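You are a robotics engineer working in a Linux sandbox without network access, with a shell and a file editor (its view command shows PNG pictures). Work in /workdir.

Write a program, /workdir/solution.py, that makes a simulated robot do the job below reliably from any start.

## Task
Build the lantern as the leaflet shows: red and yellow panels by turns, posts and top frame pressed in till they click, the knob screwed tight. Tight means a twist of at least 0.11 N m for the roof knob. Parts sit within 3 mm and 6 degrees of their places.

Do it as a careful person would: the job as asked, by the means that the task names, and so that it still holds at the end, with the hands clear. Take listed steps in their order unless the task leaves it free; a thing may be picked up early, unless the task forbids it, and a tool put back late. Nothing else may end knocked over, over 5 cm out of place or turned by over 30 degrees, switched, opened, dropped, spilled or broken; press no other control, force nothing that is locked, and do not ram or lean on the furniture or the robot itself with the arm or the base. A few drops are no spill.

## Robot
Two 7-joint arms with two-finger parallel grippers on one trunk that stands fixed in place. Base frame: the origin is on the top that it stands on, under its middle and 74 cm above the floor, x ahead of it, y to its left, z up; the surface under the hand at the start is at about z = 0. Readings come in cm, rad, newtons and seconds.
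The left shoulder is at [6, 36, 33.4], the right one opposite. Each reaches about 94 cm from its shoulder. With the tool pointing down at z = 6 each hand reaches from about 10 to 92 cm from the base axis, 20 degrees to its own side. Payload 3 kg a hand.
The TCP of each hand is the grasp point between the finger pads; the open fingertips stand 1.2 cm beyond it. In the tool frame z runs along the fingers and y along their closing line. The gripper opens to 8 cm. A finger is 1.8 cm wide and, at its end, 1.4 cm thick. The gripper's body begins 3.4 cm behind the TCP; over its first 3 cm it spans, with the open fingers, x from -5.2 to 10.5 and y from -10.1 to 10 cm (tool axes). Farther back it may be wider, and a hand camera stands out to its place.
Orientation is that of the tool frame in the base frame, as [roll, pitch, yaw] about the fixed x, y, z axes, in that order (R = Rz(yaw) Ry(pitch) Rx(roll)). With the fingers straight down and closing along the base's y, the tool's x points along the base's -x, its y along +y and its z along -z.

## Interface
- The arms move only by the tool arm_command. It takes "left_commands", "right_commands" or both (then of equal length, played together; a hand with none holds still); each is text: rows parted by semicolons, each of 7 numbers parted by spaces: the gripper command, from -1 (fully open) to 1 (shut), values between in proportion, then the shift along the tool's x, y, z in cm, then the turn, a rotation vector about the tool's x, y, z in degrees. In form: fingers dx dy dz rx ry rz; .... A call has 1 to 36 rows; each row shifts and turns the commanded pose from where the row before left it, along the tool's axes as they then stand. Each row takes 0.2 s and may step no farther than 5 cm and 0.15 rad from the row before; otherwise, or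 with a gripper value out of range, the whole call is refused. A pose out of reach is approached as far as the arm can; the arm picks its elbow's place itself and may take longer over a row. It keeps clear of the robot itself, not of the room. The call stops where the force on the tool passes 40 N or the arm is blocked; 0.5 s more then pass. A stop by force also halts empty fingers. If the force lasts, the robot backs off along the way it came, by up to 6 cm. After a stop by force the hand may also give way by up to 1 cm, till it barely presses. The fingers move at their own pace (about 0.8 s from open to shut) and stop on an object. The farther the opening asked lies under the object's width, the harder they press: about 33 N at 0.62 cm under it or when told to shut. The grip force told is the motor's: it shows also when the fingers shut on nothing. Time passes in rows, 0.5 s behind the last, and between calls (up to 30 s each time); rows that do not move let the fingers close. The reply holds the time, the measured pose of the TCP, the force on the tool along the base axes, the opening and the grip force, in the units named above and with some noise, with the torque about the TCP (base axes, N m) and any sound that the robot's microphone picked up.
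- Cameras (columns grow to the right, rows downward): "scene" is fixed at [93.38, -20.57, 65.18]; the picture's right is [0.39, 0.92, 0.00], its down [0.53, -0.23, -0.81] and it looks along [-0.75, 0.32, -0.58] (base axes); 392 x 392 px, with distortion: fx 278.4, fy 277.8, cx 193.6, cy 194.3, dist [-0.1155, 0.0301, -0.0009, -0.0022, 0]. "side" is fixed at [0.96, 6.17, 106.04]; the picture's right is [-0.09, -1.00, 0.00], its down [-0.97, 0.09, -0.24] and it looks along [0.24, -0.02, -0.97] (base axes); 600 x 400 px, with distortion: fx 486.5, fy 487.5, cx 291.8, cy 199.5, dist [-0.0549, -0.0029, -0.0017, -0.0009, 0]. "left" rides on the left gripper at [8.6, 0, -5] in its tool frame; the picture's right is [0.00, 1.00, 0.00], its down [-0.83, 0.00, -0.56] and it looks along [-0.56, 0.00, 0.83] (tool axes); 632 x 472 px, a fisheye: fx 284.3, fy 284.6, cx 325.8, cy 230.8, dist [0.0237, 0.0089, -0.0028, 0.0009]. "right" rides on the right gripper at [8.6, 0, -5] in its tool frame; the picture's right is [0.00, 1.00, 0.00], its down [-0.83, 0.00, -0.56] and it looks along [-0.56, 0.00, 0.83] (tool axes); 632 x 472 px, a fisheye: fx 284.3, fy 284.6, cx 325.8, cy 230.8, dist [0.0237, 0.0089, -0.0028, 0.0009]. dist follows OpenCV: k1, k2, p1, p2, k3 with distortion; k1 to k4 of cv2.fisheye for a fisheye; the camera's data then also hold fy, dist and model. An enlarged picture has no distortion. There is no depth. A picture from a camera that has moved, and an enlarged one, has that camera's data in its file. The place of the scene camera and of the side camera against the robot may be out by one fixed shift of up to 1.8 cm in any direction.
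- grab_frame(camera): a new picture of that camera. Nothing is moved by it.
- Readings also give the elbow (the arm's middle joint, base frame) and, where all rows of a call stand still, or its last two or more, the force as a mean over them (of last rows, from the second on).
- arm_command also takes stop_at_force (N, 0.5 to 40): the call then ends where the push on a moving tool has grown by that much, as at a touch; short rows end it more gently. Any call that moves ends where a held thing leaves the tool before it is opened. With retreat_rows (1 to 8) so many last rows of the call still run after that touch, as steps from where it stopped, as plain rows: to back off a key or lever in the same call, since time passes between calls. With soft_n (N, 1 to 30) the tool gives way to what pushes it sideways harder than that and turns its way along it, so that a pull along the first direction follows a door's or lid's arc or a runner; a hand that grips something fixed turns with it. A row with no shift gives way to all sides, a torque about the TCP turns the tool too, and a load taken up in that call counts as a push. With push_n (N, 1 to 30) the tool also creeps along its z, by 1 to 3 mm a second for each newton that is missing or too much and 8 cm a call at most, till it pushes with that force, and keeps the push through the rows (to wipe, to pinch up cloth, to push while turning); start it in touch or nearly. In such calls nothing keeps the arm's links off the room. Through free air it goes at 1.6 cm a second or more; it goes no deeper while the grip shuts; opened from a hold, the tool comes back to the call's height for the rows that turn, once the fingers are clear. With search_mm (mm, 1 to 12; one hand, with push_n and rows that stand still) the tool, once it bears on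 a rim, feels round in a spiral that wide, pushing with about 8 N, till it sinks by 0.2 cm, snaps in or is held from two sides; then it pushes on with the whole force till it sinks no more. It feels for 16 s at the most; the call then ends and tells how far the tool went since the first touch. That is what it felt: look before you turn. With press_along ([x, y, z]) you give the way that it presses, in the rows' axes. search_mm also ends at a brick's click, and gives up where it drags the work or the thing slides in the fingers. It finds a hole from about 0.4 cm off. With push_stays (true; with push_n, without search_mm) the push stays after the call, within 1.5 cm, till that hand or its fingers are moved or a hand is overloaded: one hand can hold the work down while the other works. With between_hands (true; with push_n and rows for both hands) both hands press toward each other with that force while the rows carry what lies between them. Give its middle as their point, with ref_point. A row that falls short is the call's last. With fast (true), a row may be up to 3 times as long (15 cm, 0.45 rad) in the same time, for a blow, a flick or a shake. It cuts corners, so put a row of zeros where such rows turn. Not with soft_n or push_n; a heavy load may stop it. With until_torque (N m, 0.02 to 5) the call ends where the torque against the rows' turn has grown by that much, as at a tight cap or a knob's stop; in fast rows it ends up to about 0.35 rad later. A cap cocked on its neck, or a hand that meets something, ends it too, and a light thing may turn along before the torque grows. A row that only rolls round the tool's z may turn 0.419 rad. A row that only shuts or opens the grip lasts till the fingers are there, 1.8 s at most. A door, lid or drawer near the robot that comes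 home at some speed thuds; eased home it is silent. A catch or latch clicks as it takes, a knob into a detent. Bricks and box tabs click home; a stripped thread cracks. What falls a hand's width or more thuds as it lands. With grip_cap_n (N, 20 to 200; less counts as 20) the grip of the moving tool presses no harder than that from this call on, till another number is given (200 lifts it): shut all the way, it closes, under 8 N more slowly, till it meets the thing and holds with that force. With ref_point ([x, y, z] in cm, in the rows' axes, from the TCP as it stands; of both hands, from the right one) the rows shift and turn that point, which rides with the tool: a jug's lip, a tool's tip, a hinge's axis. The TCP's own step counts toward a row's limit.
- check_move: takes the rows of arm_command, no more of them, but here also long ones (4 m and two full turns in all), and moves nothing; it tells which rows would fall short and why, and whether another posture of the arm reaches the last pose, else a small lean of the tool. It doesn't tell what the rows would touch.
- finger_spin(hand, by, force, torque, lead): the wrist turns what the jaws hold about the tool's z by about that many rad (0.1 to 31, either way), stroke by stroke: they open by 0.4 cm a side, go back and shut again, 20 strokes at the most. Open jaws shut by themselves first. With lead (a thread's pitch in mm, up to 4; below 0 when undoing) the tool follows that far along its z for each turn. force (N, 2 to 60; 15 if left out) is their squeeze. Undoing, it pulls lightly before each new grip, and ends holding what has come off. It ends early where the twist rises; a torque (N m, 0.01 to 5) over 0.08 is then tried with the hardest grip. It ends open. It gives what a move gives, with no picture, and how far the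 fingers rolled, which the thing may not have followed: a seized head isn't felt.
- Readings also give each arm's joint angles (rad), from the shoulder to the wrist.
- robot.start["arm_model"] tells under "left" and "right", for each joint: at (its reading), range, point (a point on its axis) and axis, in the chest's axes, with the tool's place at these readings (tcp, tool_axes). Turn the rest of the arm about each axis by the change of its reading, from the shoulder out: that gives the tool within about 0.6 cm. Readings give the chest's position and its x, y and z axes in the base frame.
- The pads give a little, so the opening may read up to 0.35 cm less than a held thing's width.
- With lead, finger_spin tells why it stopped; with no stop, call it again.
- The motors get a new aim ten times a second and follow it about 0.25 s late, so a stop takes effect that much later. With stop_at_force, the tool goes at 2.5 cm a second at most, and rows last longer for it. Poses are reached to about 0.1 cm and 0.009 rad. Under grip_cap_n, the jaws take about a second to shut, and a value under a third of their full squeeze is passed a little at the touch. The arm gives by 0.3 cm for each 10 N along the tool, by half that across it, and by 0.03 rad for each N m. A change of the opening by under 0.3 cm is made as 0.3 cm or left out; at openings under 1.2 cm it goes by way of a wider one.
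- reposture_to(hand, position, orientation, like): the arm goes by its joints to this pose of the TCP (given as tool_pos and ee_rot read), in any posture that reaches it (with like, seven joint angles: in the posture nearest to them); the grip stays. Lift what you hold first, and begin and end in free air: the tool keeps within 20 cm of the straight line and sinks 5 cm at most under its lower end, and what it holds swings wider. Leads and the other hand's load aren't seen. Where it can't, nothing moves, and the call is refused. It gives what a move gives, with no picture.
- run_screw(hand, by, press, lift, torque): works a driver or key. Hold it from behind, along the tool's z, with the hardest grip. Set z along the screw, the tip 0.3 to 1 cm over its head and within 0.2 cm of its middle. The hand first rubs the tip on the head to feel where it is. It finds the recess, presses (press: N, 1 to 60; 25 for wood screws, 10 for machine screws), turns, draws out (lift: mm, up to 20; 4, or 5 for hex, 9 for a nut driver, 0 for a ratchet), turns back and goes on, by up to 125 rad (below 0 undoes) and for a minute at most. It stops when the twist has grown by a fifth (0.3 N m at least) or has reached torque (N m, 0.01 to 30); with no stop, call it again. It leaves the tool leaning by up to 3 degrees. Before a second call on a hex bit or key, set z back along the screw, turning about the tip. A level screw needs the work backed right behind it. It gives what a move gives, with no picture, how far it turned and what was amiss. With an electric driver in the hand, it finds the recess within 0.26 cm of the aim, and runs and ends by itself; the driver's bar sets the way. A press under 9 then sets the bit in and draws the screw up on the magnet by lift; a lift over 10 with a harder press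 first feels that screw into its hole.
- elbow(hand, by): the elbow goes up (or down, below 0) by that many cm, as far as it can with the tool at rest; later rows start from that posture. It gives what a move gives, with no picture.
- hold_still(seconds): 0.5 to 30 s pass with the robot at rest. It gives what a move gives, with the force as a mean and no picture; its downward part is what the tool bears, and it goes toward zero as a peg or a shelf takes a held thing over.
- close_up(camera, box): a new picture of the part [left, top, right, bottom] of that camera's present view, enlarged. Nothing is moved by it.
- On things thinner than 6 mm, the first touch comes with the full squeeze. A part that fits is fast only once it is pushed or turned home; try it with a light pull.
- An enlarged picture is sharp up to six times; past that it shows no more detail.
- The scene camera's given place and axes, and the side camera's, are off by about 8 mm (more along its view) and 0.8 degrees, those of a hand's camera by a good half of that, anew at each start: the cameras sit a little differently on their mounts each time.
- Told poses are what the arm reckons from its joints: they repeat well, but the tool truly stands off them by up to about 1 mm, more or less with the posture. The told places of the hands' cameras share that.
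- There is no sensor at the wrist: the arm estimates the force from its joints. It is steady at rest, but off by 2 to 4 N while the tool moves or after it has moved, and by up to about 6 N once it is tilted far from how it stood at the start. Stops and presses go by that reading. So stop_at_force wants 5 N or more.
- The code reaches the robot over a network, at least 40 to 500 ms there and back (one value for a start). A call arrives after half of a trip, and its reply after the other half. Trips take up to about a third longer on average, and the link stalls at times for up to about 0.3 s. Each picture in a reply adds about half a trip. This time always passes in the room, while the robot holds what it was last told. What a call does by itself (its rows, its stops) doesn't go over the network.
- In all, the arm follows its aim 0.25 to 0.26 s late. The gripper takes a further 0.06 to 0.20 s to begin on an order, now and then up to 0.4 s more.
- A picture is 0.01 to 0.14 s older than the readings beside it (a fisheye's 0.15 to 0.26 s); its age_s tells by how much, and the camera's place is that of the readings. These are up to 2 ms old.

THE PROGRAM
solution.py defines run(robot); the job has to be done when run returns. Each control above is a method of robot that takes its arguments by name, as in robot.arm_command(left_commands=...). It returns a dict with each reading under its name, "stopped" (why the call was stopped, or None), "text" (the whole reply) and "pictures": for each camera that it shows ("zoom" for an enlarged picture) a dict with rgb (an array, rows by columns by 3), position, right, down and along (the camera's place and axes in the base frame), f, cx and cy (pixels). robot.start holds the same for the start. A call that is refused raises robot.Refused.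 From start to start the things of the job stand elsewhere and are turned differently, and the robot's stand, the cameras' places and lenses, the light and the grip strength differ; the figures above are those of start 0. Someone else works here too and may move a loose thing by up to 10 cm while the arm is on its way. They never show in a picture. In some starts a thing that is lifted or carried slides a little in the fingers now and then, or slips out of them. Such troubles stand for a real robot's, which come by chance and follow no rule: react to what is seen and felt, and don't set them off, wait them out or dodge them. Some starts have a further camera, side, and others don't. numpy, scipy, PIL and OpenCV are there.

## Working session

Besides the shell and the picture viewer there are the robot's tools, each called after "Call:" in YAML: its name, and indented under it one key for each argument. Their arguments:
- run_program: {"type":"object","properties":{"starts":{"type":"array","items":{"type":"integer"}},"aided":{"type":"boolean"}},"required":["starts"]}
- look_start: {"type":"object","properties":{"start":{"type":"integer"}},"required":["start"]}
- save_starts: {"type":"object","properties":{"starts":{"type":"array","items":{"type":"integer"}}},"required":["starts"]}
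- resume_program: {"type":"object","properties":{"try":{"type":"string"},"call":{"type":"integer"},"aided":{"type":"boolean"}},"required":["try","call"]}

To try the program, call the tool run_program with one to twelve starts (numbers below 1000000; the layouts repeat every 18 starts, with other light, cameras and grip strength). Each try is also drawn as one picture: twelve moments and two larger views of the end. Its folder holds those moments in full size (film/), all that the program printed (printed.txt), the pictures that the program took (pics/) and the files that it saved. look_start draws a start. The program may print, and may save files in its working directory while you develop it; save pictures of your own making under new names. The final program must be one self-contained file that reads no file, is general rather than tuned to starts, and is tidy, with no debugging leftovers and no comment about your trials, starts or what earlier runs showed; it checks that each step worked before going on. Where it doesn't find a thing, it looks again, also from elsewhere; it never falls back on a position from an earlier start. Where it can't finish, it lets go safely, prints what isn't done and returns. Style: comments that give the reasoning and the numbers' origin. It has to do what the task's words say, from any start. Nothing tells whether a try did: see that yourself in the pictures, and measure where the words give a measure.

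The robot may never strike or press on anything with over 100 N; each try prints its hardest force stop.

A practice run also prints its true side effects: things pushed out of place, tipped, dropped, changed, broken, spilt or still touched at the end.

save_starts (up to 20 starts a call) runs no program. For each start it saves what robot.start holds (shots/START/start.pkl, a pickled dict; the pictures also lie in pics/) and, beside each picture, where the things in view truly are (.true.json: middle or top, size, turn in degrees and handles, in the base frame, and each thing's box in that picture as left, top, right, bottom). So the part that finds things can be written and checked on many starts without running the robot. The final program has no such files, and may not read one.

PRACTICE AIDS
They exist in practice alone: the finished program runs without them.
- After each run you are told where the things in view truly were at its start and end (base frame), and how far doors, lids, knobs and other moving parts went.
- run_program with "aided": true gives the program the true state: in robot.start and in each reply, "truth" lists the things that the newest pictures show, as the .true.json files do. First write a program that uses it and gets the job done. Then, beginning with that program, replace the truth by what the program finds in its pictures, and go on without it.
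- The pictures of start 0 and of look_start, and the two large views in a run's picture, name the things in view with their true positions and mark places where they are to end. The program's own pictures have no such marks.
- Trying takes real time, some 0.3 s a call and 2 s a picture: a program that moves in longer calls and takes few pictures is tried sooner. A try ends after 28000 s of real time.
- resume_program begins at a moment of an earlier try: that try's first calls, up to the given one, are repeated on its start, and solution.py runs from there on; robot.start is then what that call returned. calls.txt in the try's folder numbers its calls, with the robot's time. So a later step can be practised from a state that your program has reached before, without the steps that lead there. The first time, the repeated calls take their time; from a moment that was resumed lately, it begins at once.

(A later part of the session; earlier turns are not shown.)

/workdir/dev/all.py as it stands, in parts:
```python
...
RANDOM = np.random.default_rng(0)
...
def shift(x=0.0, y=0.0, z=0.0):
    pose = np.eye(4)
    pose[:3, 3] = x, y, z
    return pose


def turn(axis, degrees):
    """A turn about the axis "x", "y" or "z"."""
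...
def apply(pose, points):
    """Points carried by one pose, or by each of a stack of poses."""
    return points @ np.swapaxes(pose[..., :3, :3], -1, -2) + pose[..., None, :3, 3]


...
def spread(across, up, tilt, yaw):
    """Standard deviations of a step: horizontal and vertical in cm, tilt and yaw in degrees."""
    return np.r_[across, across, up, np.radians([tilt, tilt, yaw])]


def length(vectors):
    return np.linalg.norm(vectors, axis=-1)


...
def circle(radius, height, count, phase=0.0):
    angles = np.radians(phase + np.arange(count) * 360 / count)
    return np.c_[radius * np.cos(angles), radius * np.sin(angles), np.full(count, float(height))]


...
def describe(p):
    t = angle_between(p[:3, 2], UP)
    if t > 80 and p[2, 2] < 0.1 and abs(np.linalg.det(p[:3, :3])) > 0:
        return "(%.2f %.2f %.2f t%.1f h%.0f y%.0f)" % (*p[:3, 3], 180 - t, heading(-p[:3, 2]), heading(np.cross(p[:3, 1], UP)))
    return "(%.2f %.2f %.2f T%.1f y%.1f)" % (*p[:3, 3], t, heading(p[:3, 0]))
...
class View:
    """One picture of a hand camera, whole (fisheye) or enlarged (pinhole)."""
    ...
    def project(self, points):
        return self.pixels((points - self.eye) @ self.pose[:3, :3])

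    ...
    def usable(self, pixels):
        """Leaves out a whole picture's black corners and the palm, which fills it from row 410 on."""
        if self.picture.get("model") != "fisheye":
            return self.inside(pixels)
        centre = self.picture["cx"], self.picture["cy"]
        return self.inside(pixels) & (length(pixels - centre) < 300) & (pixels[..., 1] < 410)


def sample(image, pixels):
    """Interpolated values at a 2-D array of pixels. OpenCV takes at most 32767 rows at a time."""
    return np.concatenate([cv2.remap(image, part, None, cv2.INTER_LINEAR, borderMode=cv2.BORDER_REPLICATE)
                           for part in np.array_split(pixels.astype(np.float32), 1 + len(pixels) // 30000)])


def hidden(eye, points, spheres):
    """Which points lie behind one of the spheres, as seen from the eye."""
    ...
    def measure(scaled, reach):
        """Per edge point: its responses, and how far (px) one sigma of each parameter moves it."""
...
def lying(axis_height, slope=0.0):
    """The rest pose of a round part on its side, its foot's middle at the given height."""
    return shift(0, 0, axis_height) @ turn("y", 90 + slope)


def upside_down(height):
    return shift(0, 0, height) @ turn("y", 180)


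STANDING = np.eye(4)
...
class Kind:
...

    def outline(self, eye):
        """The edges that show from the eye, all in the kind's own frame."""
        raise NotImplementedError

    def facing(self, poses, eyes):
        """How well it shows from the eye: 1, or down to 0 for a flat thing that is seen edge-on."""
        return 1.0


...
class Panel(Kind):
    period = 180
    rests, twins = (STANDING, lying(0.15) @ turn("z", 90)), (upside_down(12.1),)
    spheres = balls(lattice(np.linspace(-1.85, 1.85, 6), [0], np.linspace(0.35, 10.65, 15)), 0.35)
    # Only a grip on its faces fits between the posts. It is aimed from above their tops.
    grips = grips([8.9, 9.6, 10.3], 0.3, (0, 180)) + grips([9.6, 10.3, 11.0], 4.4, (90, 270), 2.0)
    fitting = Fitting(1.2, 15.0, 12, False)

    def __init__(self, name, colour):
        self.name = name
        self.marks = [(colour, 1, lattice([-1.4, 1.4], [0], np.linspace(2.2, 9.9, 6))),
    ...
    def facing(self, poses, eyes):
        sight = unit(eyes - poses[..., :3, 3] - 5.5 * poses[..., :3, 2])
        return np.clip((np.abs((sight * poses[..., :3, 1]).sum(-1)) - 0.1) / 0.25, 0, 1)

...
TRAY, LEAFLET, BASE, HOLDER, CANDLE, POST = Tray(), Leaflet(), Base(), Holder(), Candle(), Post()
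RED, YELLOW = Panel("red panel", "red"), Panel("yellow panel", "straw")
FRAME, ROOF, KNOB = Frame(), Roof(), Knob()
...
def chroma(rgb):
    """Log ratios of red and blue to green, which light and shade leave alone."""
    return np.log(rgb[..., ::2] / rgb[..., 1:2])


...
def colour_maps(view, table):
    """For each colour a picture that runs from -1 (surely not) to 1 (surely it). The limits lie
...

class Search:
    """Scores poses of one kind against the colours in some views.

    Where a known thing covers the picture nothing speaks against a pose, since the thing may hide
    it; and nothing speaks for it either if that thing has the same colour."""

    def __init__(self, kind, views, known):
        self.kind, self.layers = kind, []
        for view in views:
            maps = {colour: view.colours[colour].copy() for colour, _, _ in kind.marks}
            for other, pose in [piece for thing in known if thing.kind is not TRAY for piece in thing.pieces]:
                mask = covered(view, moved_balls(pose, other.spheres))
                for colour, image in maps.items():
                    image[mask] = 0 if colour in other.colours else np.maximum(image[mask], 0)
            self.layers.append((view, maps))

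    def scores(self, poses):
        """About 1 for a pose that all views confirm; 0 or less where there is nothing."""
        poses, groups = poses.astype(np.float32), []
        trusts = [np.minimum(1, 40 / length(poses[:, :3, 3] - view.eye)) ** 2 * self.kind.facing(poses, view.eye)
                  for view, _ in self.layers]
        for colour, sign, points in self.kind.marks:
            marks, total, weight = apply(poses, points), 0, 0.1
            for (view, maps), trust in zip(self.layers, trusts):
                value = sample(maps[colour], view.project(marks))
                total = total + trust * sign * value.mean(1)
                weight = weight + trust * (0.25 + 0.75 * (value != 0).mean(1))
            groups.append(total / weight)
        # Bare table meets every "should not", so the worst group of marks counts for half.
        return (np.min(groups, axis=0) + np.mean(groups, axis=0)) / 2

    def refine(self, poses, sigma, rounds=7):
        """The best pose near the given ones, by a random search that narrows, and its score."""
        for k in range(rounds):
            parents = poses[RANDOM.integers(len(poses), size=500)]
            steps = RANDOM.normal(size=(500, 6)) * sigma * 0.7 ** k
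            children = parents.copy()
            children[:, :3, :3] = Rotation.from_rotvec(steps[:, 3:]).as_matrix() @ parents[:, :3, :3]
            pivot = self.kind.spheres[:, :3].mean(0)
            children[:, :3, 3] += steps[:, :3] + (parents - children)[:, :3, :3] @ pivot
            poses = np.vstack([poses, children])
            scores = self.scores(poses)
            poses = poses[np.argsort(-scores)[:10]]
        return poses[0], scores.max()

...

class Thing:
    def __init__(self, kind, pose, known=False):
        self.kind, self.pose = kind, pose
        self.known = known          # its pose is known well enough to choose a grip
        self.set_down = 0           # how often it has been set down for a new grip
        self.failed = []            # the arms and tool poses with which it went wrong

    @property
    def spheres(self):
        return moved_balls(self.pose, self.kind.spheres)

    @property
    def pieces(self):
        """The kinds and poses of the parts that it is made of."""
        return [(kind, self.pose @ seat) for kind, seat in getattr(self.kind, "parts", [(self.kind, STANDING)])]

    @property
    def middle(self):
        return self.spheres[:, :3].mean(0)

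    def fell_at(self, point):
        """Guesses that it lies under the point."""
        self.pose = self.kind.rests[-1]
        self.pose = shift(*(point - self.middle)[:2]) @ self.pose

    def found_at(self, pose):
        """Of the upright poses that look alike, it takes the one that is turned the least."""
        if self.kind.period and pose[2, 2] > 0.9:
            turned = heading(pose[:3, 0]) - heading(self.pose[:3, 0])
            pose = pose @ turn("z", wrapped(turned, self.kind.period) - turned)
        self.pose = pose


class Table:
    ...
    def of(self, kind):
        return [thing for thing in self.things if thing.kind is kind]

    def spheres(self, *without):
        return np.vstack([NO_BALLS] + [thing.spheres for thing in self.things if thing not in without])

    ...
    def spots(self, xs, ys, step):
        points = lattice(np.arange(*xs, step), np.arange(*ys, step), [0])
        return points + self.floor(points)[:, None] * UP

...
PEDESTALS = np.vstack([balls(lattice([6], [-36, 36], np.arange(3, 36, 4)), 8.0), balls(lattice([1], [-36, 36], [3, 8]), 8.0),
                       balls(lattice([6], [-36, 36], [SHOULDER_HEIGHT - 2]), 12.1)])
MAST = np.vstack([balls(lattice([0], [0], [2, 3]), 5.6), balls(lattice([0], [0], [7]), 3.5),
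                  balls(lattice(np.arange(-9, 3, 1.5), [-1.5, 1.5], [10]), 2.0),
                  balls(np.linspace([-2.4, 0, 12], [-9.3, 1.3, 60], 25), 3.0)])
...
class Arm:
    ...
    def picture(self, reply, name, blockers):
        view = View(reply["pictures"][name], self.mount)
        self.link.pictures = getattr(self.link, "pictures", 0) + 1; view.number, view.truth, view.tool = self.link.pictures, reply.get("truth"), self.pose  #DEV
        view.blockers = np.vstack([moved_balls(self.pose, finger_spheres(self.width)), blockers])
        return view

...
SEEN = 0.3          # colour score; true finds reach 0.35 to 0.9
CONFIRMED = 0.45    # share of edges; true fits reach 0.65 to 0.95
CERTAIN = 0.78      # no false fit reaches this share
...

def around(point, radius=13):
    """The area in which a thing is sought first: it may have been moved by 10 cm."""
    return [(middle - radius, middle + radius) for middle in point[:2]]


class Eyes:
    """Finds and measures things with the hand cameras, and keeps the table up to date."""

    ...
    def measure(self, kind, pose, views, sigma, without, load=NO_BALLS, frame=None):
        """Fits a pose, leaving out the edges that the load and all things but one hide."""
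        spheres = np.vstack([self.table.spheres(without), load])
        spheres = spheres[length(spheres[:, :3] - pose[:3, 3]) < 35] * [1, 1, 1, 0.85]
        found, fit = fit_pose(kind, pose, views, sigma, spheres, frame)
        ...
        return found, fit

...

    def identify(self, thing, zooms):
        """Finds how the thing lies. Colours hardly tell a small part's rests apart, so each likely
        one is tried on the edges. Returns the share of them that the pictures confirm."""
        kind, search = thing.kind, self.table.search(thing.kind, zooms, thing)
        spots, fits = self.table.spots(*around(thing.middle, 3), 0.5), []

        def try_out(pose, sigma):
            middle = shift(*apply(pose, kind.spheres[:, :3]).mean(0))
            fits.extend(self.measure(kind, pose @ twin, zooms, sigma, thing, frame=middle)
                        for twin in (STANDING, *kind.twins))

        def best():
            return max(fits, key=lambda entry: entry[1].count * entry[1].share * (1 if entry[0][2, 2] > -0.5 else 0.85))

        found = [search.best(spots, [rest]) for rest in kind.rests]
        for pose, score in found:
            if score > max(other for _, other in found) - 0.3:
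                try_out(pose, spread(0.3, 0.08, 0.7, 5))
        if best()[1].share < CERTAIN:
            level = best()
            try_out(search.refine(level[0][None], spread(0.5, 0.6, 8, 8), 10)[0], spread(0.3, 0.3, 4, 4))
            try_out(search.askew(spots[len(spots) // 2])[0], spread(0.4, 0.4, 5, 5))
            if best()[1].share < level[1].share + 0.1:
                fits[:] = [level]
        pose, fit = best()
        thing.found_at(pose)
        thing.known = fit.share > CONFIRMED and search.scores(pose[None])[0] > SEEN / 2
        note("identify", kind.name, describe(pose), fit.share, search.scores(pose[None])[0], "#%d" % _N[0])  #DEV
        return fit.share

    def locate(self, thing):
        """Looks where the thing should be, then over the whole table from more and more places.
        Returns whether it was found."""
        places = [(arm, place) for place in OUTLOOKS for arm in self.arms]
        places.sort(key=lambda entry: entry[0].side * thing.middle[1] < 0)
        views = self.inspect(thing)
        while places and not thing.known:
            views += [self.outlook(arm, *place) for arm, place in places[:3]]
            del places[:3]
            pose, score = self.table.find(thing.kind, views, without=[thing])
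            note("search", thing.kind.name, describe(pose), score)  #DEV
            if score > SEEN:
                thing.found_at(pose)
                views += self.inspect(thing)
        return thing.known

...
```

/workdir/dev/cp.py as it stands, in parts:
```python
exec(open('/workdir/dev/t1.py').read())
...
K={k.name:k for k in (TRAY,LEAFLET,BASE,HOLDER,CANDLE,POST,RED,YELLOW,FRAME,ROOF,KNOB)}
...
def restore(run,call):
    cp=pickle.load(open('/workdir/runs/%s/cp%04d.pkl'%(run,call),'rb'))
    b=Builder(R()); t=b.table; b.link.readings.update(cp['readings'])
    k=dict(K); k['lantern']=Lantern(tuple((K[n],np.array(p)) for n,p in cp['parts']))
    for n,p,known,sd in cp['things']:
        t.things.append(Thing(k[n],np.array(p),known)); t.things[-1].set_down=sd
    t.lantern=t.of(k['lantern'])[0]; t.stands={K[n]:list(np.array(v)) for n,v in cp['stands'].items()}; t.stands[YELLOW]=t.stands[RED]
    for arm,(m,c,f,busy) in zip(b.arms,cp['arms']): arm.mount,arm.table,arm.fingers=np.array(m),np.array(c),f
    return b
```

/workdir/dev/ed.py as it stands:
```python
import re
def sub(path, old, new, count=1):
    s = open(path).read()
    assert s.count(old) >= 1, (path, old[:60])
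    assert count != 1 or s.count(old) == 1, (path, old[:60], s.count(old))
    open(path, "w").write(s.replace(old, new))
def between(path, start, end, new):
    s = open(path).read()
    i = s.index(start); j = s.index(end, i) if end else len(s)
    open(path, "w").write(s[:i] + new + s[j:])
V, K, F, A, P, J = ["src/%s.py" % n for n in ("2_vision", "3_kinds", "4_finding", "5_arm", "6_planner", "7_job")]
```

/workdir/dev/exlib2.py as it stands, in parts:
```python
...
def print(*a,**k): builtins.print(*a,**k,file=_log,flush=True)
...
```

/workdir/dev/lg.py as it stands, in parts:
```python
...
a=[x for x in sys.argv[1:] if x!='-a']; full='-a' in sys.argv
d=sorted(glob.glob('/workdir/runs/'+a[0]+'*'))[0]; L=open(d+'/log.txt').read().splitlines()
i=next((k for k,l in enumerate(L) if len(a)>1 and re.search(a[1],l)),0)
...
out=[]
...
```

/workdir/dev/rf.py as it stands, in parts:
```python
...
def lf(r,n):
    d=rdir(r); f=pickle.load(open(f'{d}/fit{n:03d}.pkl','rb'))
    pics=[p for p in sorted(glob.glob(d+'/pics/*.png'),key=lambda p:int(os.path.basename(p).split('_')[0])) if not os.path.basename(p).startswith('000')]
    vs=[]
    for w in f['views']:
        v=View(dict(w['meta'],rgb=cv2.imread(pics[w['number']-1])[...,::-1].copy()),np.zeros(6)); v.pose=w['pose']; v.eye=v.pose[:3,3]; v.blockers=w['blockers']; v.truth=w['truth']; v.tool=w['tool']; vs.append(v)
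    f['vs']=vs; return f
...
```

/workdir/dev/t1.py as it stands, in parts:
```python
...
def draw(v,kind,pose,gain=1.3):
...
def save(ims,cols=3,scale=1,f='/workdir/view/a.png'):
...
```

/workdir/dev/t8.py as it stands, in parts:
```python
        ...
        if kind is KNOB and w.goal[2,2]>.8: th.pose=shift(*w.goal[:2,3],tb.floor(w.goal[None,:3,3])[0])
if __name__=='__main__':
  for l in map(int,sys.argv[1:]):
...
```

```bash
cd /workdir; cp -r src src_bak4; cat > /tmp/e1.py <<'EOF'
exec(open("dev/ed.py").read())
sub(F,'''        self.kind, self.layers = kind, []
''','''        self.kind, self.marks, self.layers = kind, kind.marks, []
''')
between(F,'''    def scores(self, poses):''','''    def refine(''','''    def agreements(self, poses):
        """For each group of marks, how well the views bear it out at each pose: from -1 to 1."""
        trusts = [np.minimum(1, 40 / length(poses[:, :3, 3] - view.eye)) ** 2 * self.kind.facing(poses, view.eye)
                  for view, _ in self.layers]
        for colour, sign, points in self.marks:
            marks, total, weight = apply(poses, points), 0, 0.1
            for (view, maps), trust in zip(self.layers, trusts):
                value = sample(maps[colour], view.project(marks))
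                total = total + trust * sign * value.mean(1)
                weight = weight + trust * (0.25 + 0.75 * (value != 0).mean(1))
            yield total / weight

    def scores(self, poses):
        """About 1 for a pose that all views confirm; 0 or less where there is nothing."""
        groups = list(self.agreements(poses.astype(np.float32)))
        # Bare table meets every "should not", so the worst group of marks counts for half.
        return (np.min(groups, axis=0) + np.mean(groups, axis=0)) / 2

''')
between(F,'''    def refine(''','''class Thing:''','''    def refine(self, poses, sigma, rounds=7, brood=500):
        """The best pose near the given ones, by a random search that narrows, and its score."""
        for k in range(rounds):
            parents = poses[RANDOM.integers(len(poses), size=brood)]
            steps = RANDOM.normal(size=(brood, 6)) * sigma * 0.7 ** k
            children = parents.copy()
            children[:, :3, :3] = Rotation.from_rotvec(steps[:, 3:]).as_matrix() @ parents[:, :3, :3]
            children[:, :3, 3] += steps[:, :3] + (parents - children)[:, :3, :3] @ self.kind.middle
            poses = np.vstack([poses, children])
            scores = self.scores(poses)
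            poses = poses[np.argsort(-scores)[:10]]
        return poses[0], scores.max()

    def seeds(self, spots, rests, yaws=None):
        """For each rest pose in each direction: the 20 best of all spots for it, and their scores."""
        for rest in rests:
            period = self.kind.period if abs(rest[2, 2]) > 0.9 else 360
            centred = shift(*-apply(rest, self.kind.middle[None])[0, :2]) @ rest
            for yaw in yaws or np.arange(0, max(period, 1), 15):
                poses = np.repeat([turn("z", yaw) @ centred], len(spots), 0)
                poses[:, :3, 3] += spots
                scores = self.scores(poses)
                top = np.argsort(-scores)[:20]
                yield poses[top], scores[top]

    def best(self, spots, rests, yaws=None):
        poses, scores = map(np.concatenate, zip(*self.seeds(spots, rests, yaws)))
        size = np.ptp(self.kind.spheres[:, :2], axis=0).max()
        return self.refine(poses[np.argsort(-scores)[:20]], spread(0.4 + 0.03 * size, 0, 0, 8))


def patch_border(image):
    """Pixels along the border of the main patches of a colour, those near the picture's middle first."""
    mask = cv2.morphologyEx((image > 0.2).astype(np.uint8), cv2.MORPH_OPEN, np.ones((5, 5)))
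    borders = cv2.findContours(mask, cv2.RETR_EXTERNAL, cv2.CHAIN_APPROX_NONE)[0]
    merits = [cv2.contourArea(border) / (1 + length(border.mean((0, 1)) / image.shape[::-1] - 0.5) / 0.15) ** 2
              for border in borders]
    main = [border[:, 0] for border, merit in zip(borders, merits) if merit > 0.3 * max(merits)]
    return np.vstack(main)[np.linspace(0, sum(map(len, main)) - 1, 24).astype(int)] if main else None


class CloseSearch(Search):
    """A search for a part that may lie anyhow, in enlarged pictures that each hold all of it.

    From some sides the marks beside a small part lie in front of it. So these are left out, and a
    pose has to account for the part's whole patch of colour instead."""

    def __init__(self, kind, views, known):
        super().__init__(kind, views, known)
        borders = [(view, patch_border(maps[kind.marks[0][0]])) for view, maps in self.layers]
        self.borders = [(view, border) for view, border in borders if border is not None and len(kind.rests) > 1]
        if self.borders:
            self.marks = kind.marks[:1]

    def agreements(self, poses):
        yield from super().agreements(poses)
        centres, misses = apply(poses, self.kind.spheres[:, :3].astype(np.float32)), []
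        for view, border in self.borders:
            pixels = view.project(centres).astype(np.float32)
            apart = cdist(pixels.reshape(-1, 2), border).reshape(len(poses), -1, len(border))
            apart *= (length(centres - view.eye) / view.picture["f"])[..., None]
            misses.append(np.clip((apart - self.kind.spheres[:, 3:]).min(1), 0, 1.5).mean(1))
        if misses:
            yield 1 - 3 * np.mean(misses, axis=0)

    def anchor(self, guess):
        """The point in space that shows in the middle of the patches."""
        return least_squares(lambda point: np.concatenate(
            [point - guess] + [view.project(point) - border.mean(0) for view, border in self.borders]), guess).x

    def askew(self, anchor):
        """The best poses that differ from one another, however turned: a part may lean on another thing."""
        poses = np.tile(np.eye(4), (3000, 1, 1))
        poses[:, :3, :3] = Rotation.random(len(poses), random_state=RANDOM).as_matrix()
        poses[:, :3, 3] = anchor - apply(poses, self.marks[0][2]).mean(1)
        poses = poses[np.argsort(-self.scores(poses))]
        for _ in range(4):
            yield self.refine(poses[:1], spread(0.6, 0.6, 10, 10), 9, 200)
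            alike = poses[:, :3, 2] @ poses[0, :3, 2] > 0.9
            poses = poses[~(alike & (np.abs(poses[:, :3, 1] @ poses[0, :3, 1]) > (0.9 if self.kind.period else -1)))]

    def candidates(self, table, guess):
        """Likely poses, the best first, each with how far it may be off. Lying level counts for more."""
        anchor = self.anchor(guess)
        seeds = list(self.seeds(table.spots(*around(anchor, 3), 0.5), self.kind.rests))
        top = max(scores[0] for _, scores in seeds)
        found = [(*self.refine(poses, spread(0.3, 0, 0, 4), 4, 100), spread(0.3, 0.08, 0.7, 5))
                 for poses, scores in seeds if scores[0] > top - 0.3]
        found += [(pose, score - 0.1, spread(0.4, 0.4, 5, 5)) for pose, score in self.askew(anchor)]
        found.sort(key=lambda entry: -entry[1])
        return [(pose, sigma) for pose, score, sigma in found[:30] if score > found[0][1] - 0.2]


''')
sub(F,'''class Search:
''','''def around(point, radius=13):
    """The area in which a thing is sought first: it may have been moved by 10 cm."""
    return [(middle - radius, middle + radius) for middle in point[:2]]


class Search:
''')
sub(J,'''def around(point, radius=13):
    """The area in which a thing is sought first: it may have been moved by 10 cm."""
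    return [(middle - radius, middle + radius) for middle in point[:2]]


''','')
sub(K,'''    def outline(self, eye):
        """The edges that show''','''    @property
    def middle(self):
        return self.spheres[:, :3].mean(0)

    def outline(self, eye):
        """The edges that show''')
sub(K,'''    rests, twins = (STANDING, lying(0.15) @ turn("z", 90)), (upside_down(12.1),)''','''    rests, twins = (STANDING, lying(0.15) @ turn("z", 90), lying(2.2)), (upside_down(12.1),)''')
sub(F,'''        self.pose = self.kind.rests[-1]
''','''        self.pose = self.kind.rests[:2][-1]
''')
between(J,'''    def identify(''','''    def locate(''','''    def identify(self, thing, zooms):
        """Finds how the thing lies. Colours leave some of that open, so the likely poses are tried
        on the edges in turn. Returns the share of them that the pictures confirm."""
        kind, fits = thing.kind, []
        search = CloseSearch(kind, zooms, [other for other in self.table.things if other is not thing])

        def merit(entry):
            # A part seldom comes to stand on its head.
            pose, fit = entry
            return fit.count * fit.share * (1 if pose[2, 2] > -0.5 else 0.85)

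        for start, sigma in search.candidates(self.table, thing.middle):
            middle = shift(*Thing(kind, start).middle)
            fits += [self.measure(kind, start @ twin, zooms, sigma, thing, frame=middle) for twin in (STANDING, *kind.twins)]
            pose, fit = max(fits, key=merit)
            if fit.share > CERTAIN:
                break
        thing.found_at(pose)
        thing.known = fit.share > CONFIRMED and search.scores(pose[None])[0] > SEEN / 2
        note("identify", kind.name, describe(pose), fit.share, search.scores(pose[None])[0], "#%d" % _N[0])  #DEV
        return fit.share

''')
EOF
python3 /tmp/e1.py; cat > dev/t10.py <<'EOF'
# replays the recorded identify calls with the present code
exec(open('/workdir/dev/cp.py').read()); exec(open('/workdir/dev/rf.py').read().split('\n',1)[1])
import re
_ov=[]
def overlay(kind,prior,pose,fit,views,sigma,spheres,tag=''): _ov.append((prior,pose,fit))
def note(*a): pass
def cases(run):
    d='/workdir/runs/'+run; call=None; last=None
    for ln in open(d+'/log.txt'):
        m=re.search(r'===== .* call (\d+)',ln)
        if m: call=int(m.group(1))
        m=re.search(r' inspect (.*) \(([-\d.]+) ([-\d.]+)',ln)
        m=re.search(r' identify (.*) (\(.*\)) ([-\d.]+) ([-\d.]+) #(\d+)',ln)
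        if m: yield call,m.group(1),m.group(2),float(m.group(3)),int(m.group(5))
def load(run,call,name,n):
    b=restore(run,call); f=lf(run,n); kind=K[name]
    pics=[p for p in sorted(glob.glob('/workdir/runs/'+run+'/pics/*.png'),key=lambda p:int(os.path.basename(p).split('_')[0])) if not os.path.basename(p).startswith('000')]
    mid=Thing(kind,f['prior']).middle
    th=min([t for t in b.table.of(kind) if not t.known] or b.table.of(kind),key=lambda t:length(t.middle-mid)); th.pose=f['prior']
    wh=[]
    for v,w in zip(f['vs'],f['views']):
        p=pics[w['number']-2]; arm=b.arms['right' in os.path.basename(p)]
        v.colours=colour_maps(v,arm.table)
        import json
        u=View(dict(json.load(open(p[:-3]+'json')),rgb=cv2.imread(p)[...,::-1].copy()),arm.mount); u.blockers=v.blockers; u.colours=colour_maps(u,arm.table); wh.append(u)
    return b,th,f['vs'],wh
if __name__=='__main__':
  for run in sys.argv[1:]:
    run,_,lim=run.partition(':'); ims=[]
    for k,(call,name,desc,share,n) in enumerate(cases(run)):
        if lim and k>=int(lim): break
        try: b,th,vs,wh=load(run,call,name,n)
        except Exception as e: print('skip',run,n,repr(e)); continue
        t=time.time(); _ov.clear(); s=b.eyes.identify(th,vs)
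        print(run,n,name,'old',desc,share,'| new',describe(th.pose),round(s,2),th.known,len(vs),'fits',len(_ov),'%.1fs'%(time.time()-t),flush=True)
EOF
timeout 550 python3 dev/t10.py 034_start43:14 034_start44:8 034_start41:8 034_start40 034_start51
```

```text
034_start43 10 candle holder old (23.48 42.89 -0.05 T0.2 y10.9) 0.858 | new (23.47 42.88 -0.06 T0.3 y116.1) 0.86 True 2 fits 2 0.8s
034_start43 15 candle holder old (20.87 46.70 -0.08 T0.2 y-10.7) 0.923 | new (20.87 46.68 -0.11 T0.4 y15.7) 0.92 True 2 fits 2 0.7s
034_start43 20 candle old (16.81 -5.15 -0.06 T0.1 y-17.5) 0.933 | new (16.81 -5.15 -0.06 T0.1 y0.0) 0.93 True 2 fits 1 0.5s
034_start43 96 top frame old (39.85 15.96 0.58 T0.2 y29.7) 0.908 | new (39.85 15.96 0.58 T0.2 y29.7) 0.91 True 2 fits 1 0.3s
034_start43 103 roof old (36.52 -27.18 0.56 T0.1 y-6.4) 0.951 | new (36.51 -27.18 0.56 T0.1 y-6.3) 0.95 True 2 fits 1 0.3s
034_start43 114 knob old (13.09 -23.33 2.53 t63.7 h136 y-160) 0.477 | new (12.66 -23.40 1.26 t90.0 h143 y-37) 0.89 True 2 fits 1 0.4s
034_start43 118 knob old (12.90 -23.26 2.11 t74.4 h138 y129) 0.448 | new (12.67 -23.38 1.29 t90.1 h143 y-37) 0.91 True 3 fits 1 0.5s
034_start43 122 knob old (13.37 -24.06 0.04 T0.1 y-12.7) 0.302 | new (12.68 -23.42 1.27 t90.0 h143 y-37) 0.88 True 2 fits 1 0.3s
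034_start43 126 knob old (12.72 -23.37 1.50 t85.9 h142 y143) 0.851 | new (12.69 -23.40 1.31 t90.1 h143 y-37) 0.88 True 3 fits 1 0.6s
034_start43 150 knob old (12.43 -24.06 0.74 T66.0 y-40.3) 0.4 | new (12.39 -23.71 1.27 t90.0 h147 y-33) 0.92 True 2 fits 1 0.4s
034_start43 154 knob old (12.54 -23.76 2.09 t73.2 h146 y153) 0.533 | new (12.41 -23.66 1.33 t90.0 h146 y-34) 0.9 True 3 fits 1 0.5s
034_start43 159 knob old (12.51 -24.15 0.54 T60.9 y154.3) 0.433 | new (12.39 -23.68 1.26 t89.9 h147 y-33) 0.91 True 2 fits 1 0.4s
034_start43 163 knob old (12.45 -24.04 0.71 T64.9 y145.1) 0.401 | new (12.40 -23.66 1.30 t89.9 h146 y-34) 0.89 True 3 fits 1 0.6s
034_start43 167 knob old (12.55 -24.23 0.53 T58.1 y60.3) 0.367 | new (12.40 -23.68 1.26 t90.1 h147 y-33) 0.89 True 2 fits 1 0.4s
034_start44 10 candle holder old (10.44 22.16 -0.04 T0.3 y-5.1) 0.877 | new (10.44 22.15 -0.02 T0.7 y18.9) 0.87 True 2 fits 2 0.9s
034_start44 18 candle old (26.57 27.60 0.56 T0.1 y12.2) 0.816 | new (26.59 27.56 0.53 T0.1 y0.0) 0.84 True 2 fits 1 0.5s
034_start44 53 red panel old (32.51 26.47 4.91 t74.1 h138 y-13) 0.361 | new (46.31 25.41 3.63 T70.5 y-123.1) 0.28 False 2 fits 8 3.0s
034_start44 61 red panel old (34.05 25.06 0.81 t89.7 h-149 y-36) 0.219 | new (46.36 26.67 4.61 t71.2 h38 y-71) 0.26 False 3 fits 36 5.5s
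034_start41 17 red panel old (36.59 5.89 0.85 t90.0 h-180 y0) 0.358 | new (44.51 2.69 -1.31 T36.0 y-172.7) 0.46 False 2 fits 8 1.9s
034_start41 25 red panel old (40.80 4.33 0.63 T0.5 y93.3) 0.26 | new (38.67 4.26 -1.46 T34.7 y125.2) 0.32 False 3 fits 8 2.4s
034_start41 33 red panel old (43.11 10.44 0.62 T0.5 y4.0) 0.275 | new (40.45 12.86 3.77 t91.3 h92 y-88) 0.87 True 2 fits 4 1.1s
034_start41 41 red panel old (39.31 5.55 0.09 T26.1 y40.1) 0.312 | new (40.43 12.86 3.81 t91.4 h92 y-88) 0.83 True 3 fits 2 1.3s
034_start41 49 red panel old (42.42 15.12 0.75 t90.1 h92 y-12) 0.373 | new (42.92 3.00 0.76 t90.1 h-87 y-134) 0.31 False 2 fits 22 2.2s
034_start41 57 red panel old (45.55 13.02 0.73 t90.0 h31 y3) 0.302 | new (41.19 1.22 2.89 t89.8 h-88 y-88) 0.53 True 3 fits 12 2.1s
034_start41 65 red panel old (41.60 11.95 1.80 t91.1 h92 y-86) 0.462 | new (40.85 0.66 4.04 t88.8 h-88 y92) 0.86 True 2 fits 2 1.0s
034_start41 73 red panel old (37.18 3.57 0.77 t90.0 h-121 y113) 0.146 | new (40.50 12.80 3.79 t91.3 h92 y92) 0.89 True 3 fits 2 1.4s
034_start40 10 candle holder old (25.06 -6.91 -0.05 T0.3 y-20.4) 0.892 | new (25.05 -6.91 -0.06 T0.5 y-9.8) 0.9 True 2 fits 2 0.5s
034_start40 19 candle holder old (35.66 -8.64 2.39 T0.4 y-9.0) 0.744 | new (35.65 -8.68 2.46 T1.8 y4.2) 0.8 True 2 fits 4 0.9s
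034_start40 27 candle holder old (35.67 -8.64 2.40 T0.3 y3.8) 0.726 | new (35.67 -8.65 2.41 T0.3 y-9.8) 0.72 True 3 fits 10 1.7s
034_start40 35 candle old (12.19 11.36 -0.07 T0.1 y20.7) 0.888 | new (12.19 11.35 -0.07 T0.1 y0.0) 0.87 True 2 fits 1 0.3s
034_start40 38 candle old (33.68 5.66 0.59 T0.2 y-17.0) 0.814 | new (34.21 -5.89 14.28 t72.0 h-52 y-25) 0.22 False 2 fits 1 0.4s
034_start40 51 post old (48.09 -18.43 0.59 t90.0 h155 y-25) 0.352 | new (55.22 -21.74 0.63 t89.9 h-25 y155) 0.96 True 2 fits 2 0.4s
034_start40 53 post old (55.23 -21.74 0.63 t89.8 h-25 y-25) 0.975 | new (55.22 -21.74 0.64 t89.8 h-25 y155) 0.98 True 3 fits 2 0.5s
034_start51 15 post old (42.73 1.62 3.69 t90.7 h82 y73) 0.166 | new (41.50 -11.38 2.75 t90.2 h-98 y82) 0.19 False 2 fits 16 1.6s
034_start51 23 post old (42.90 0.82 3.27 t91.2 h81 y-96) 0.161 | new (43.02 2.47 0.93 t95.7 h79 y-97) 0.15 False 3 fits 20 3.1s
034_start51 29 post old (43.43 -30.43 1.11 T82.3 y77.9) 0.987 | new (43.42 -30.42 1.10 T82.3 y19.2) 0.99 True 2 fits 6 0.7s
```

```bash
cd /workdir; cat > /tmp/v.py <<'EOF'
import sys; sys.argv=sys.argv[:1]+sys.argv[1:]
src=open('/workdir/dev/t10.py').read().split("if __name__")[0]; exec(src)
ims=[]
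for a in sys.argv[1:]:
    run,n=a.split(':'); c=[c for c in cases(run) if c[4]==int(n)][0]
    b,th,vs,wh=load(run,c[0],c[1],c[4]); s=CloseSearch(th.kind,vs,[o for o in b.table.things if o is not th])
    b.eyes.identify(th,vs); col=th.kind.marks[0][0]
    for (v,maps),u in list(zip(s.layers,wh))[:2]:
        im=draw(v,th.kind,th.pose)
        bd=patch_border(maps[col])
        for p in ([] if bd is None else bd): cv2.circle(im,tuple(map(int,p)),4,(0,255,255),-1)
        m=np.dstack([((maps[col]+1)*127).astype(np.uint8)]*3)
        ims+=[im,m]
save(ims,4,0.6,'/tmp/a.png')
EOF
python3 /tmp/v.py 034_start44:53 034_start41:17 034_start41:49 034_start40:38
```

```text
(no output)
```

View /tmp/a.png

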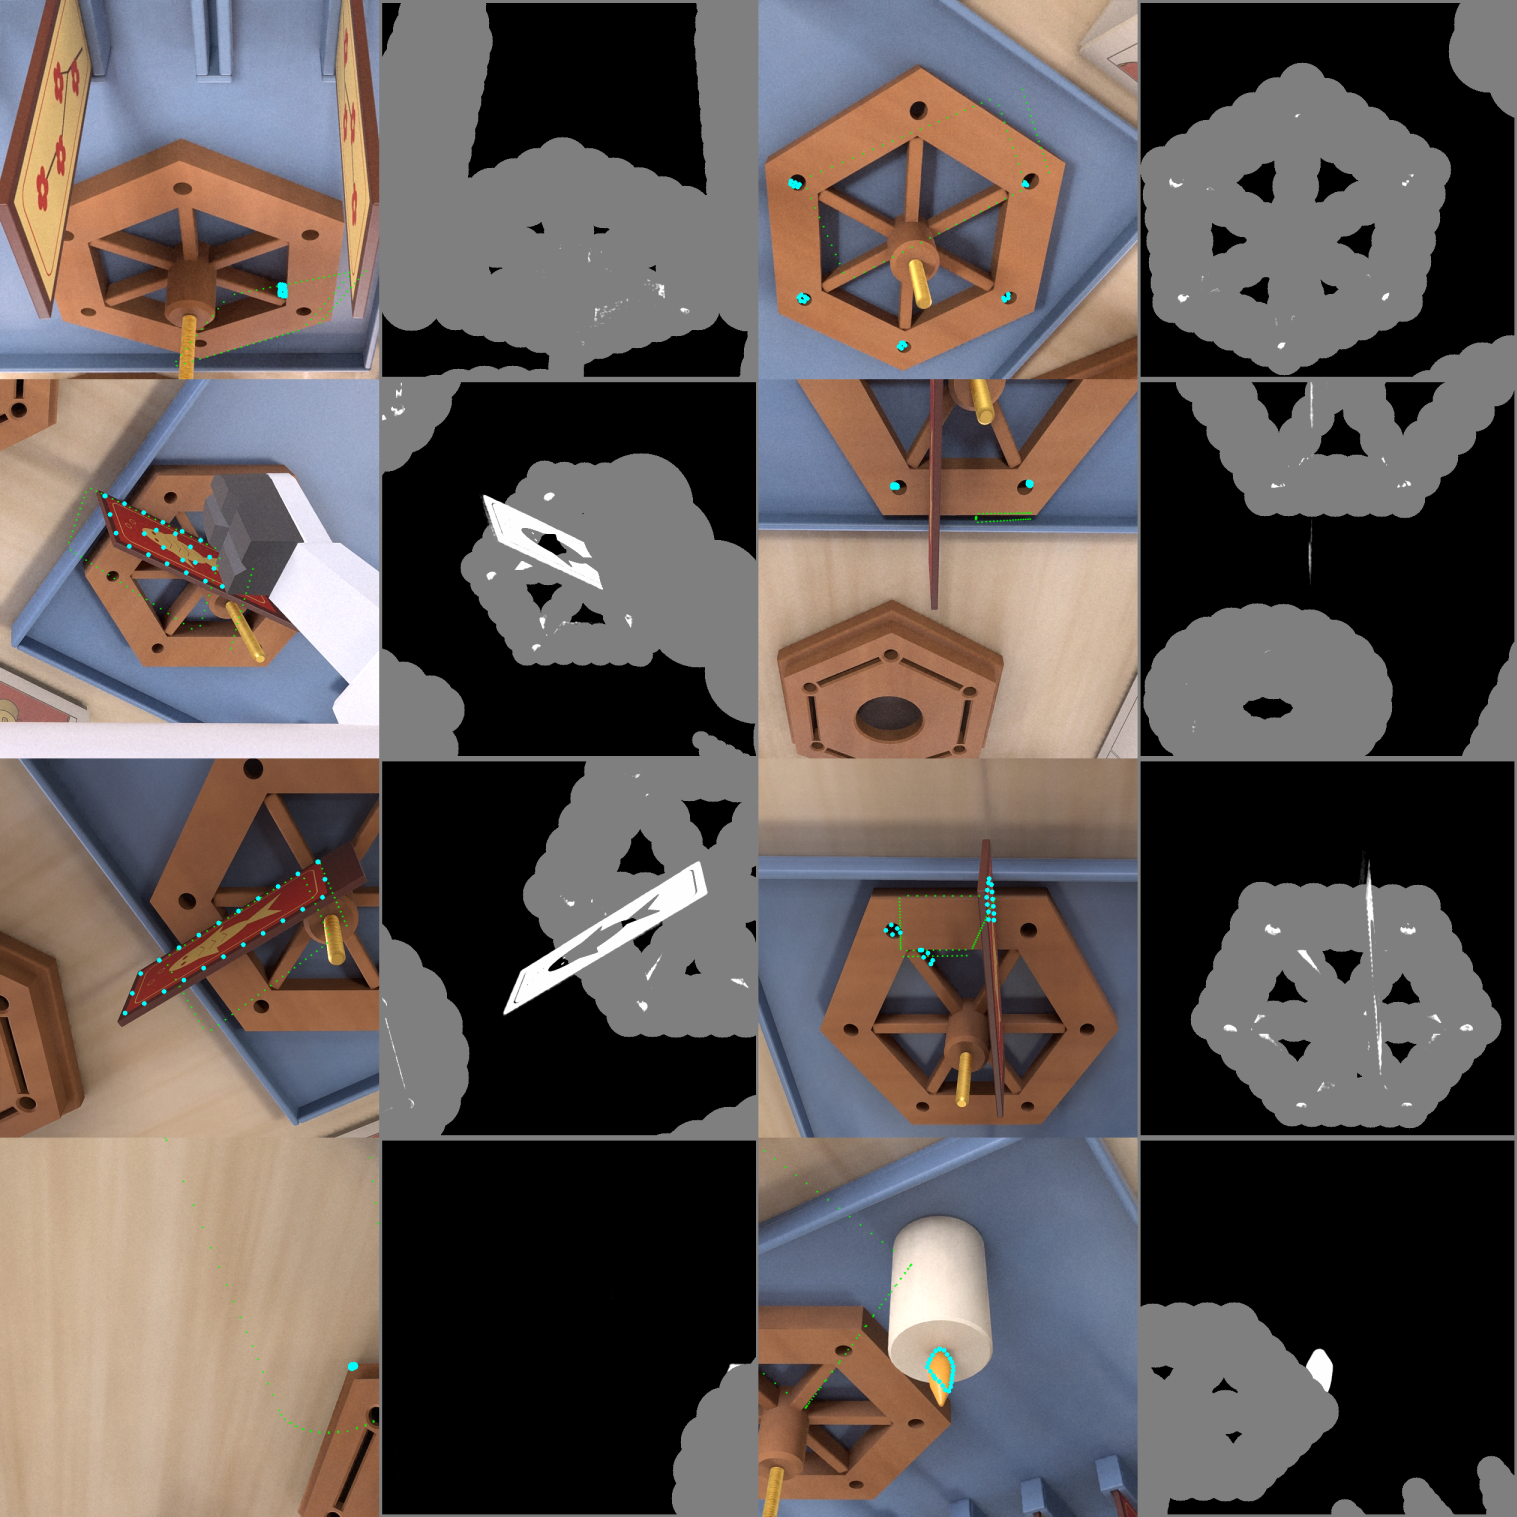

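```bash
cd /workdir; cat > /tmp/v.py <<'EOF'
import sys
src=open('/workdir/dev/t10.py').read().split("if __name__")[0]; exec(src)
# colour statistics at the marks of things, in whole pictures of the survey
import json
for run in ['034_start%d'%s for s in (37,38,40,41,43,44,46,48,49,51)]+['032_start52','032_start60','032_start65','032_start71']:
    d='/workdir/runs/'+run
    cps=sorted(glob.glob(d+'/cp*.pkl'))
    if not cps: continue
    b=restore(run,int(cps[0][-8:-4]))
    pics=[p for p in sorted(glob.glob(d+'/pics/*.png'),key=lambda p:int(os.path.basename(p).split('_')[0])) if not os.path.basename(p).startswith('000')][:6]
    out={}
    for p in pics:
        arm=b.arms['right' in os.path.basename(p)]
        u=View(dict(json.load(open(p[:-3]+'json')),rgb=cv2.imread(p)[...,::-1].copy()),arm.mount)
        ch=chroma(u.rgb)-arm.table.astype(np.float32)
        for t in b.table.things:
            if t.kind in (POST,RED,YELLOW,FRAME,ROOF) or t is b.table.lantern:
                P=apply(t.pose,t.kind.marks[0][2]) if t.kind not in (FRAME,) else apply(t.pose,np.vstack([circle(r,1.2,40) for r in (2,3,4,5,6,6.5)]))
                if t.kind.facing(t.pose,u.eye)<0.9 or length(t.middle-u.eye)>50: continue
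                px=u.project(P); ok=u.usable(px)&~hidden(u.eye,P,np.vstack([b.table.spheres(t),PEDESTALS,MAST]))
                if ok.any(): out.setdefault(t.kind.name,[]).append(sample(ch,px[None])[0][ok])
    s=run[-7:]+' '
    for k in ('post','red panel','top frame','yellow panel'):
        if k not in out: continue
        v=np.vstack(out[k]); s+='| %s r'%k[:6]+str(np.percentile(v[:,0],[10,50,90,99][k=='top frame':][:3]).round(2))+' b'+str(np.percentile(v[:,1],[10,50,90]).round(2))
    print(s)
EOF
python3 /tmp/v.py 2>&1 | sed 's/  */ /g'; python3 dev/lg.py 032_start52 "===== top frame" "===== roof" | cut -c1-170 | head -50
```

```text
start40 | post r[0.6 0.84 1.02] b[0.07 0.28 0.36]| red pa r[0.75 0.86 0.96] b[-0.07 -0.02 0.09]| top fr r[0.21 0.26 0.31] b[-0.2 -0.09 0.34]| yellow r[0.05 0.07 0.16] b[-0.23 -0.21 -0.16]
start41 | post r[0.51 0.74 0.94] b[0.05 0.31 0.36]| red pa r[0.79 0.86 0.98] b[-0.07 0. 0.1 ]| top fr r[0.21 0.26 0.34] b[-0.19 -0.1 0.34]| yellow r[0.05 0.06 0.2 ] b[-0.26 -0.22 -0.13]
start43 | post r[0.45 0.63 1. ] b[0.12 0.31 0.37]| red pa r[0.71 0.85 0.98] b[-0.11 -0.03 0.17]| top fr r[0.21 0.27 0.33] b[-0.2 -0.09 0.36]| yellow r[0.06 0.08 0.13] b[-0.24 -0.2 -0.04]
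start44 | post r[0.52 0.68 0.96] b[-0.18 0.27 0.36]| red pa r[0.74 0.83 0.93] b[-0.12 -0.02 0.1 ]| top fr r[0.2 0.26 0.29] b[-0.19 -0.08 0.35]| yellow r[0.05 0.07 0.17] b[-0.24 -0.22 -0.17]
start46 | post r[0.54 0.74 1.01] b[-0.19 0.23 0.37]| red pa r[0.75 0.86 1.07] b[-0.18 -0.05 0.03]| top fr r[0.22 0.27 0.33] b[-0.2 -0.09 0.36]| yellow r[0.07 0.12 0.2 ] b[-0.27 -0.1 -0.04]
start48 | post r[0.37 0.75 1.01] b[-0.35 0.25 0.38]| red pa r[0.69 0.82 1.07] b[-0.2 -0.03 0.08]| top fr r[0.21 0.27 0.31] b[-0.2 -0.1 0.37]| yellow r[0.06 0.09 0.11] b[-0.26 -0.23 -0.18]
start49 | post r[0.35 0.54 0.78] b[0.16 0.34 0.37]| red pa r[0.67 0.87 1.07] b[-0.08 -0.01 0.1 ]| top fr r[0.22 0.27 0.34] b[-0.19 -0.1 0.37]| yellow r[0.05 0.07 0.16] b[-0.25 -0.23 -0.1 ]
start51 | post r[0.34 0.57 0.76] b[0.18 0.35 0.39]| red pa r[0.75 0.87 1.04] b[-0.11 -0. 0.07]| top fr r[0.21 0.26 0.32] b[-0.19 -0.11 0.35]| yellow r[0.04 0.07 0.19] b[-0.24 -0.21 -0.14]
start52 | post r[0.42 0.63 0.94] b[-0.27 0.26 0.37]| red pa r[0.68 0.78 0.96] b[-0.06 0.03 0.12]| top fr r[0.2 0.26 0.29] b[-0.19 -0.09 0.36]| yellow r[0.06 0.08 0.16] b[-0.24 -0.22 -0.19]
start60 | post r[0.35 0.7 0.99] b[-0.31 0.25 0.37]| red pa r[0.47 0.77 1.11] b[-0.12 0.06 0.26]| top fr r[0.22 0.27 0.35] b[-0.2 -0.1 0.38]| yellow r[0.05 0.07 0.16] b[-0.23 -0.23 -0.06]
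start65 | post r[0.5 0.64 0.78] b[-0.15 0.27 0.36]| red pa r[0.69 0.85 1.02] b[-0.11 -0.03 0.02]| top fr r[0.21 0.26 0.33] b[-0.2 -0.09 0.36]| yellow r[0.06 0.07 0.16] b[-0.25 -0.23 -0.17]
start71 | post r[0.27 0.73 1.11] b[0.15 0.33 0.39]| red pa r[0.55 0.86 1.01] b[-0.1 -0.02 0.05]| top fr r[0.21 0.27 0.3 ] b[-0.2 -0.09 0.37]| yellow r[0.06 0.08 0.1 ] b[-0.31 -0.28 -0.25]
 723 ===== top frame (42.58 21.13 0.60 T0.0 y29.8) 725.9 call 516
 732 inspect top frame (42.39 21.07 0.60 T0.0 y31.2) 0.909
 738 inspect top frame (42.39 21.16 0.60 T0.0 y29.8) 0.952
 739 fit#65 top frame framed (42.44 21.22 0.59 T0.2 y31.7) sh 0.87 n265 err [ 3.53 15.23 -3.31] tilt 0 yaw -104.0
 739 identify top frame (42.44 21.22 0.59 T0.2 y31.7) 0.872 0.952 #65
 740 WAY 0.4 left (42.43 21.23 4.29 t0.2 h115 y47) -> (38.92 0.06 16.13 t0.1 h147 y46) True 2.2
 744 fit#66 top frame (42.40 21.24 0.60 T0.0 y31.7) sh 0.90 n145 err [ 3.5 15.25 -3.3 ] tilt 0 yaw -104.0
 748 gripped top frame 2.11 [ 0.029 -0. -0.04 ]
 750 ! 542 ['stopped in row 5 (left hand): the held thing left the tool; the commanded pose is now the measured one']
 750 SETBACK the top frame slipped out
 750 ===== top frame (38.44 17.11 0.00 T0.0 y0.0) 763.5 call 542
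 759 inspect top frame (42.28 21.32 0.60 T0.0 y30.1) 0.909
 765 inspect top frame (42.52 21.28 0.60 T0.0 y31.9) 0.952
 766 fit#67 top frame framed (42.38 21.17 0.59 T0.1 y31.3) sh 0.94 n286 err [ 3.48 15.18 -3.31] tilt 0 yaw -104.0
 766 identify top frame (42.38 21.17 0.59 T0.1 y31.3) 0.941 0.952 #67
 767 WAY 0.4 left (42.38 21.18 4.29 t0.1 h101 y76) -> (38.92 0.06 16.13 t0.1 h147 y16) True 2.2
 774 fit#68 top frame (42.38 21.18 0.61 T0.1 y-28.7) sh 0.93 n151 err [ 3.48 15.18 -3.29] tilt 0 yaw -104.0
 779 gripped top frame 2.07 [-0.008 0. -0.066]
 785 fit#69 top frame framed (34.77 14.62 17.37 T0.1 y-89.4) sh 0.77 n108 err [-4.13 8.62 13.47] tilt 0 yaw -104.0
 799 fit#70 top frame framed (34.77 14.63 17.37 T0.2 y-89.2) sh 0.78 n191 err [-4.14 8.62 13.47] tilt 0 yaw -104.0
 799 fit#71 top frame framed (34.77 14.63 17.37 T0.2 y-89.2) sh 0.78 n192 err [-4.14 8.62 13.47] tilt 0 yaw -104.0
 799 fit#72 top frame framed (34.77 14.63 17.36 T0.2 y-89.2) sh 0.78 n192 err [-4.14 8.63 13.46] tilt 0 yaw -104.0
 801 fit#73 lantern (38.90 -0.03 0.03 T0.1 y30.5) sh 0.65 n204 
 801 lean [('fish', 3), ('blos', 0), ('fish', 0), ('blos', 0), ('fish', 0), ('blos', 0)] [([38.9, 0.0, 1.2], -89.0)]
 807 touch 0.128 [ 0.014 -0.038] [0. 2.8 0.4]
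 810 ! 584 ['heard: snap', 'F1']
 812 pressed -0.312 [0.004 0.042] [-0.8 5.9 3.4] 7
```

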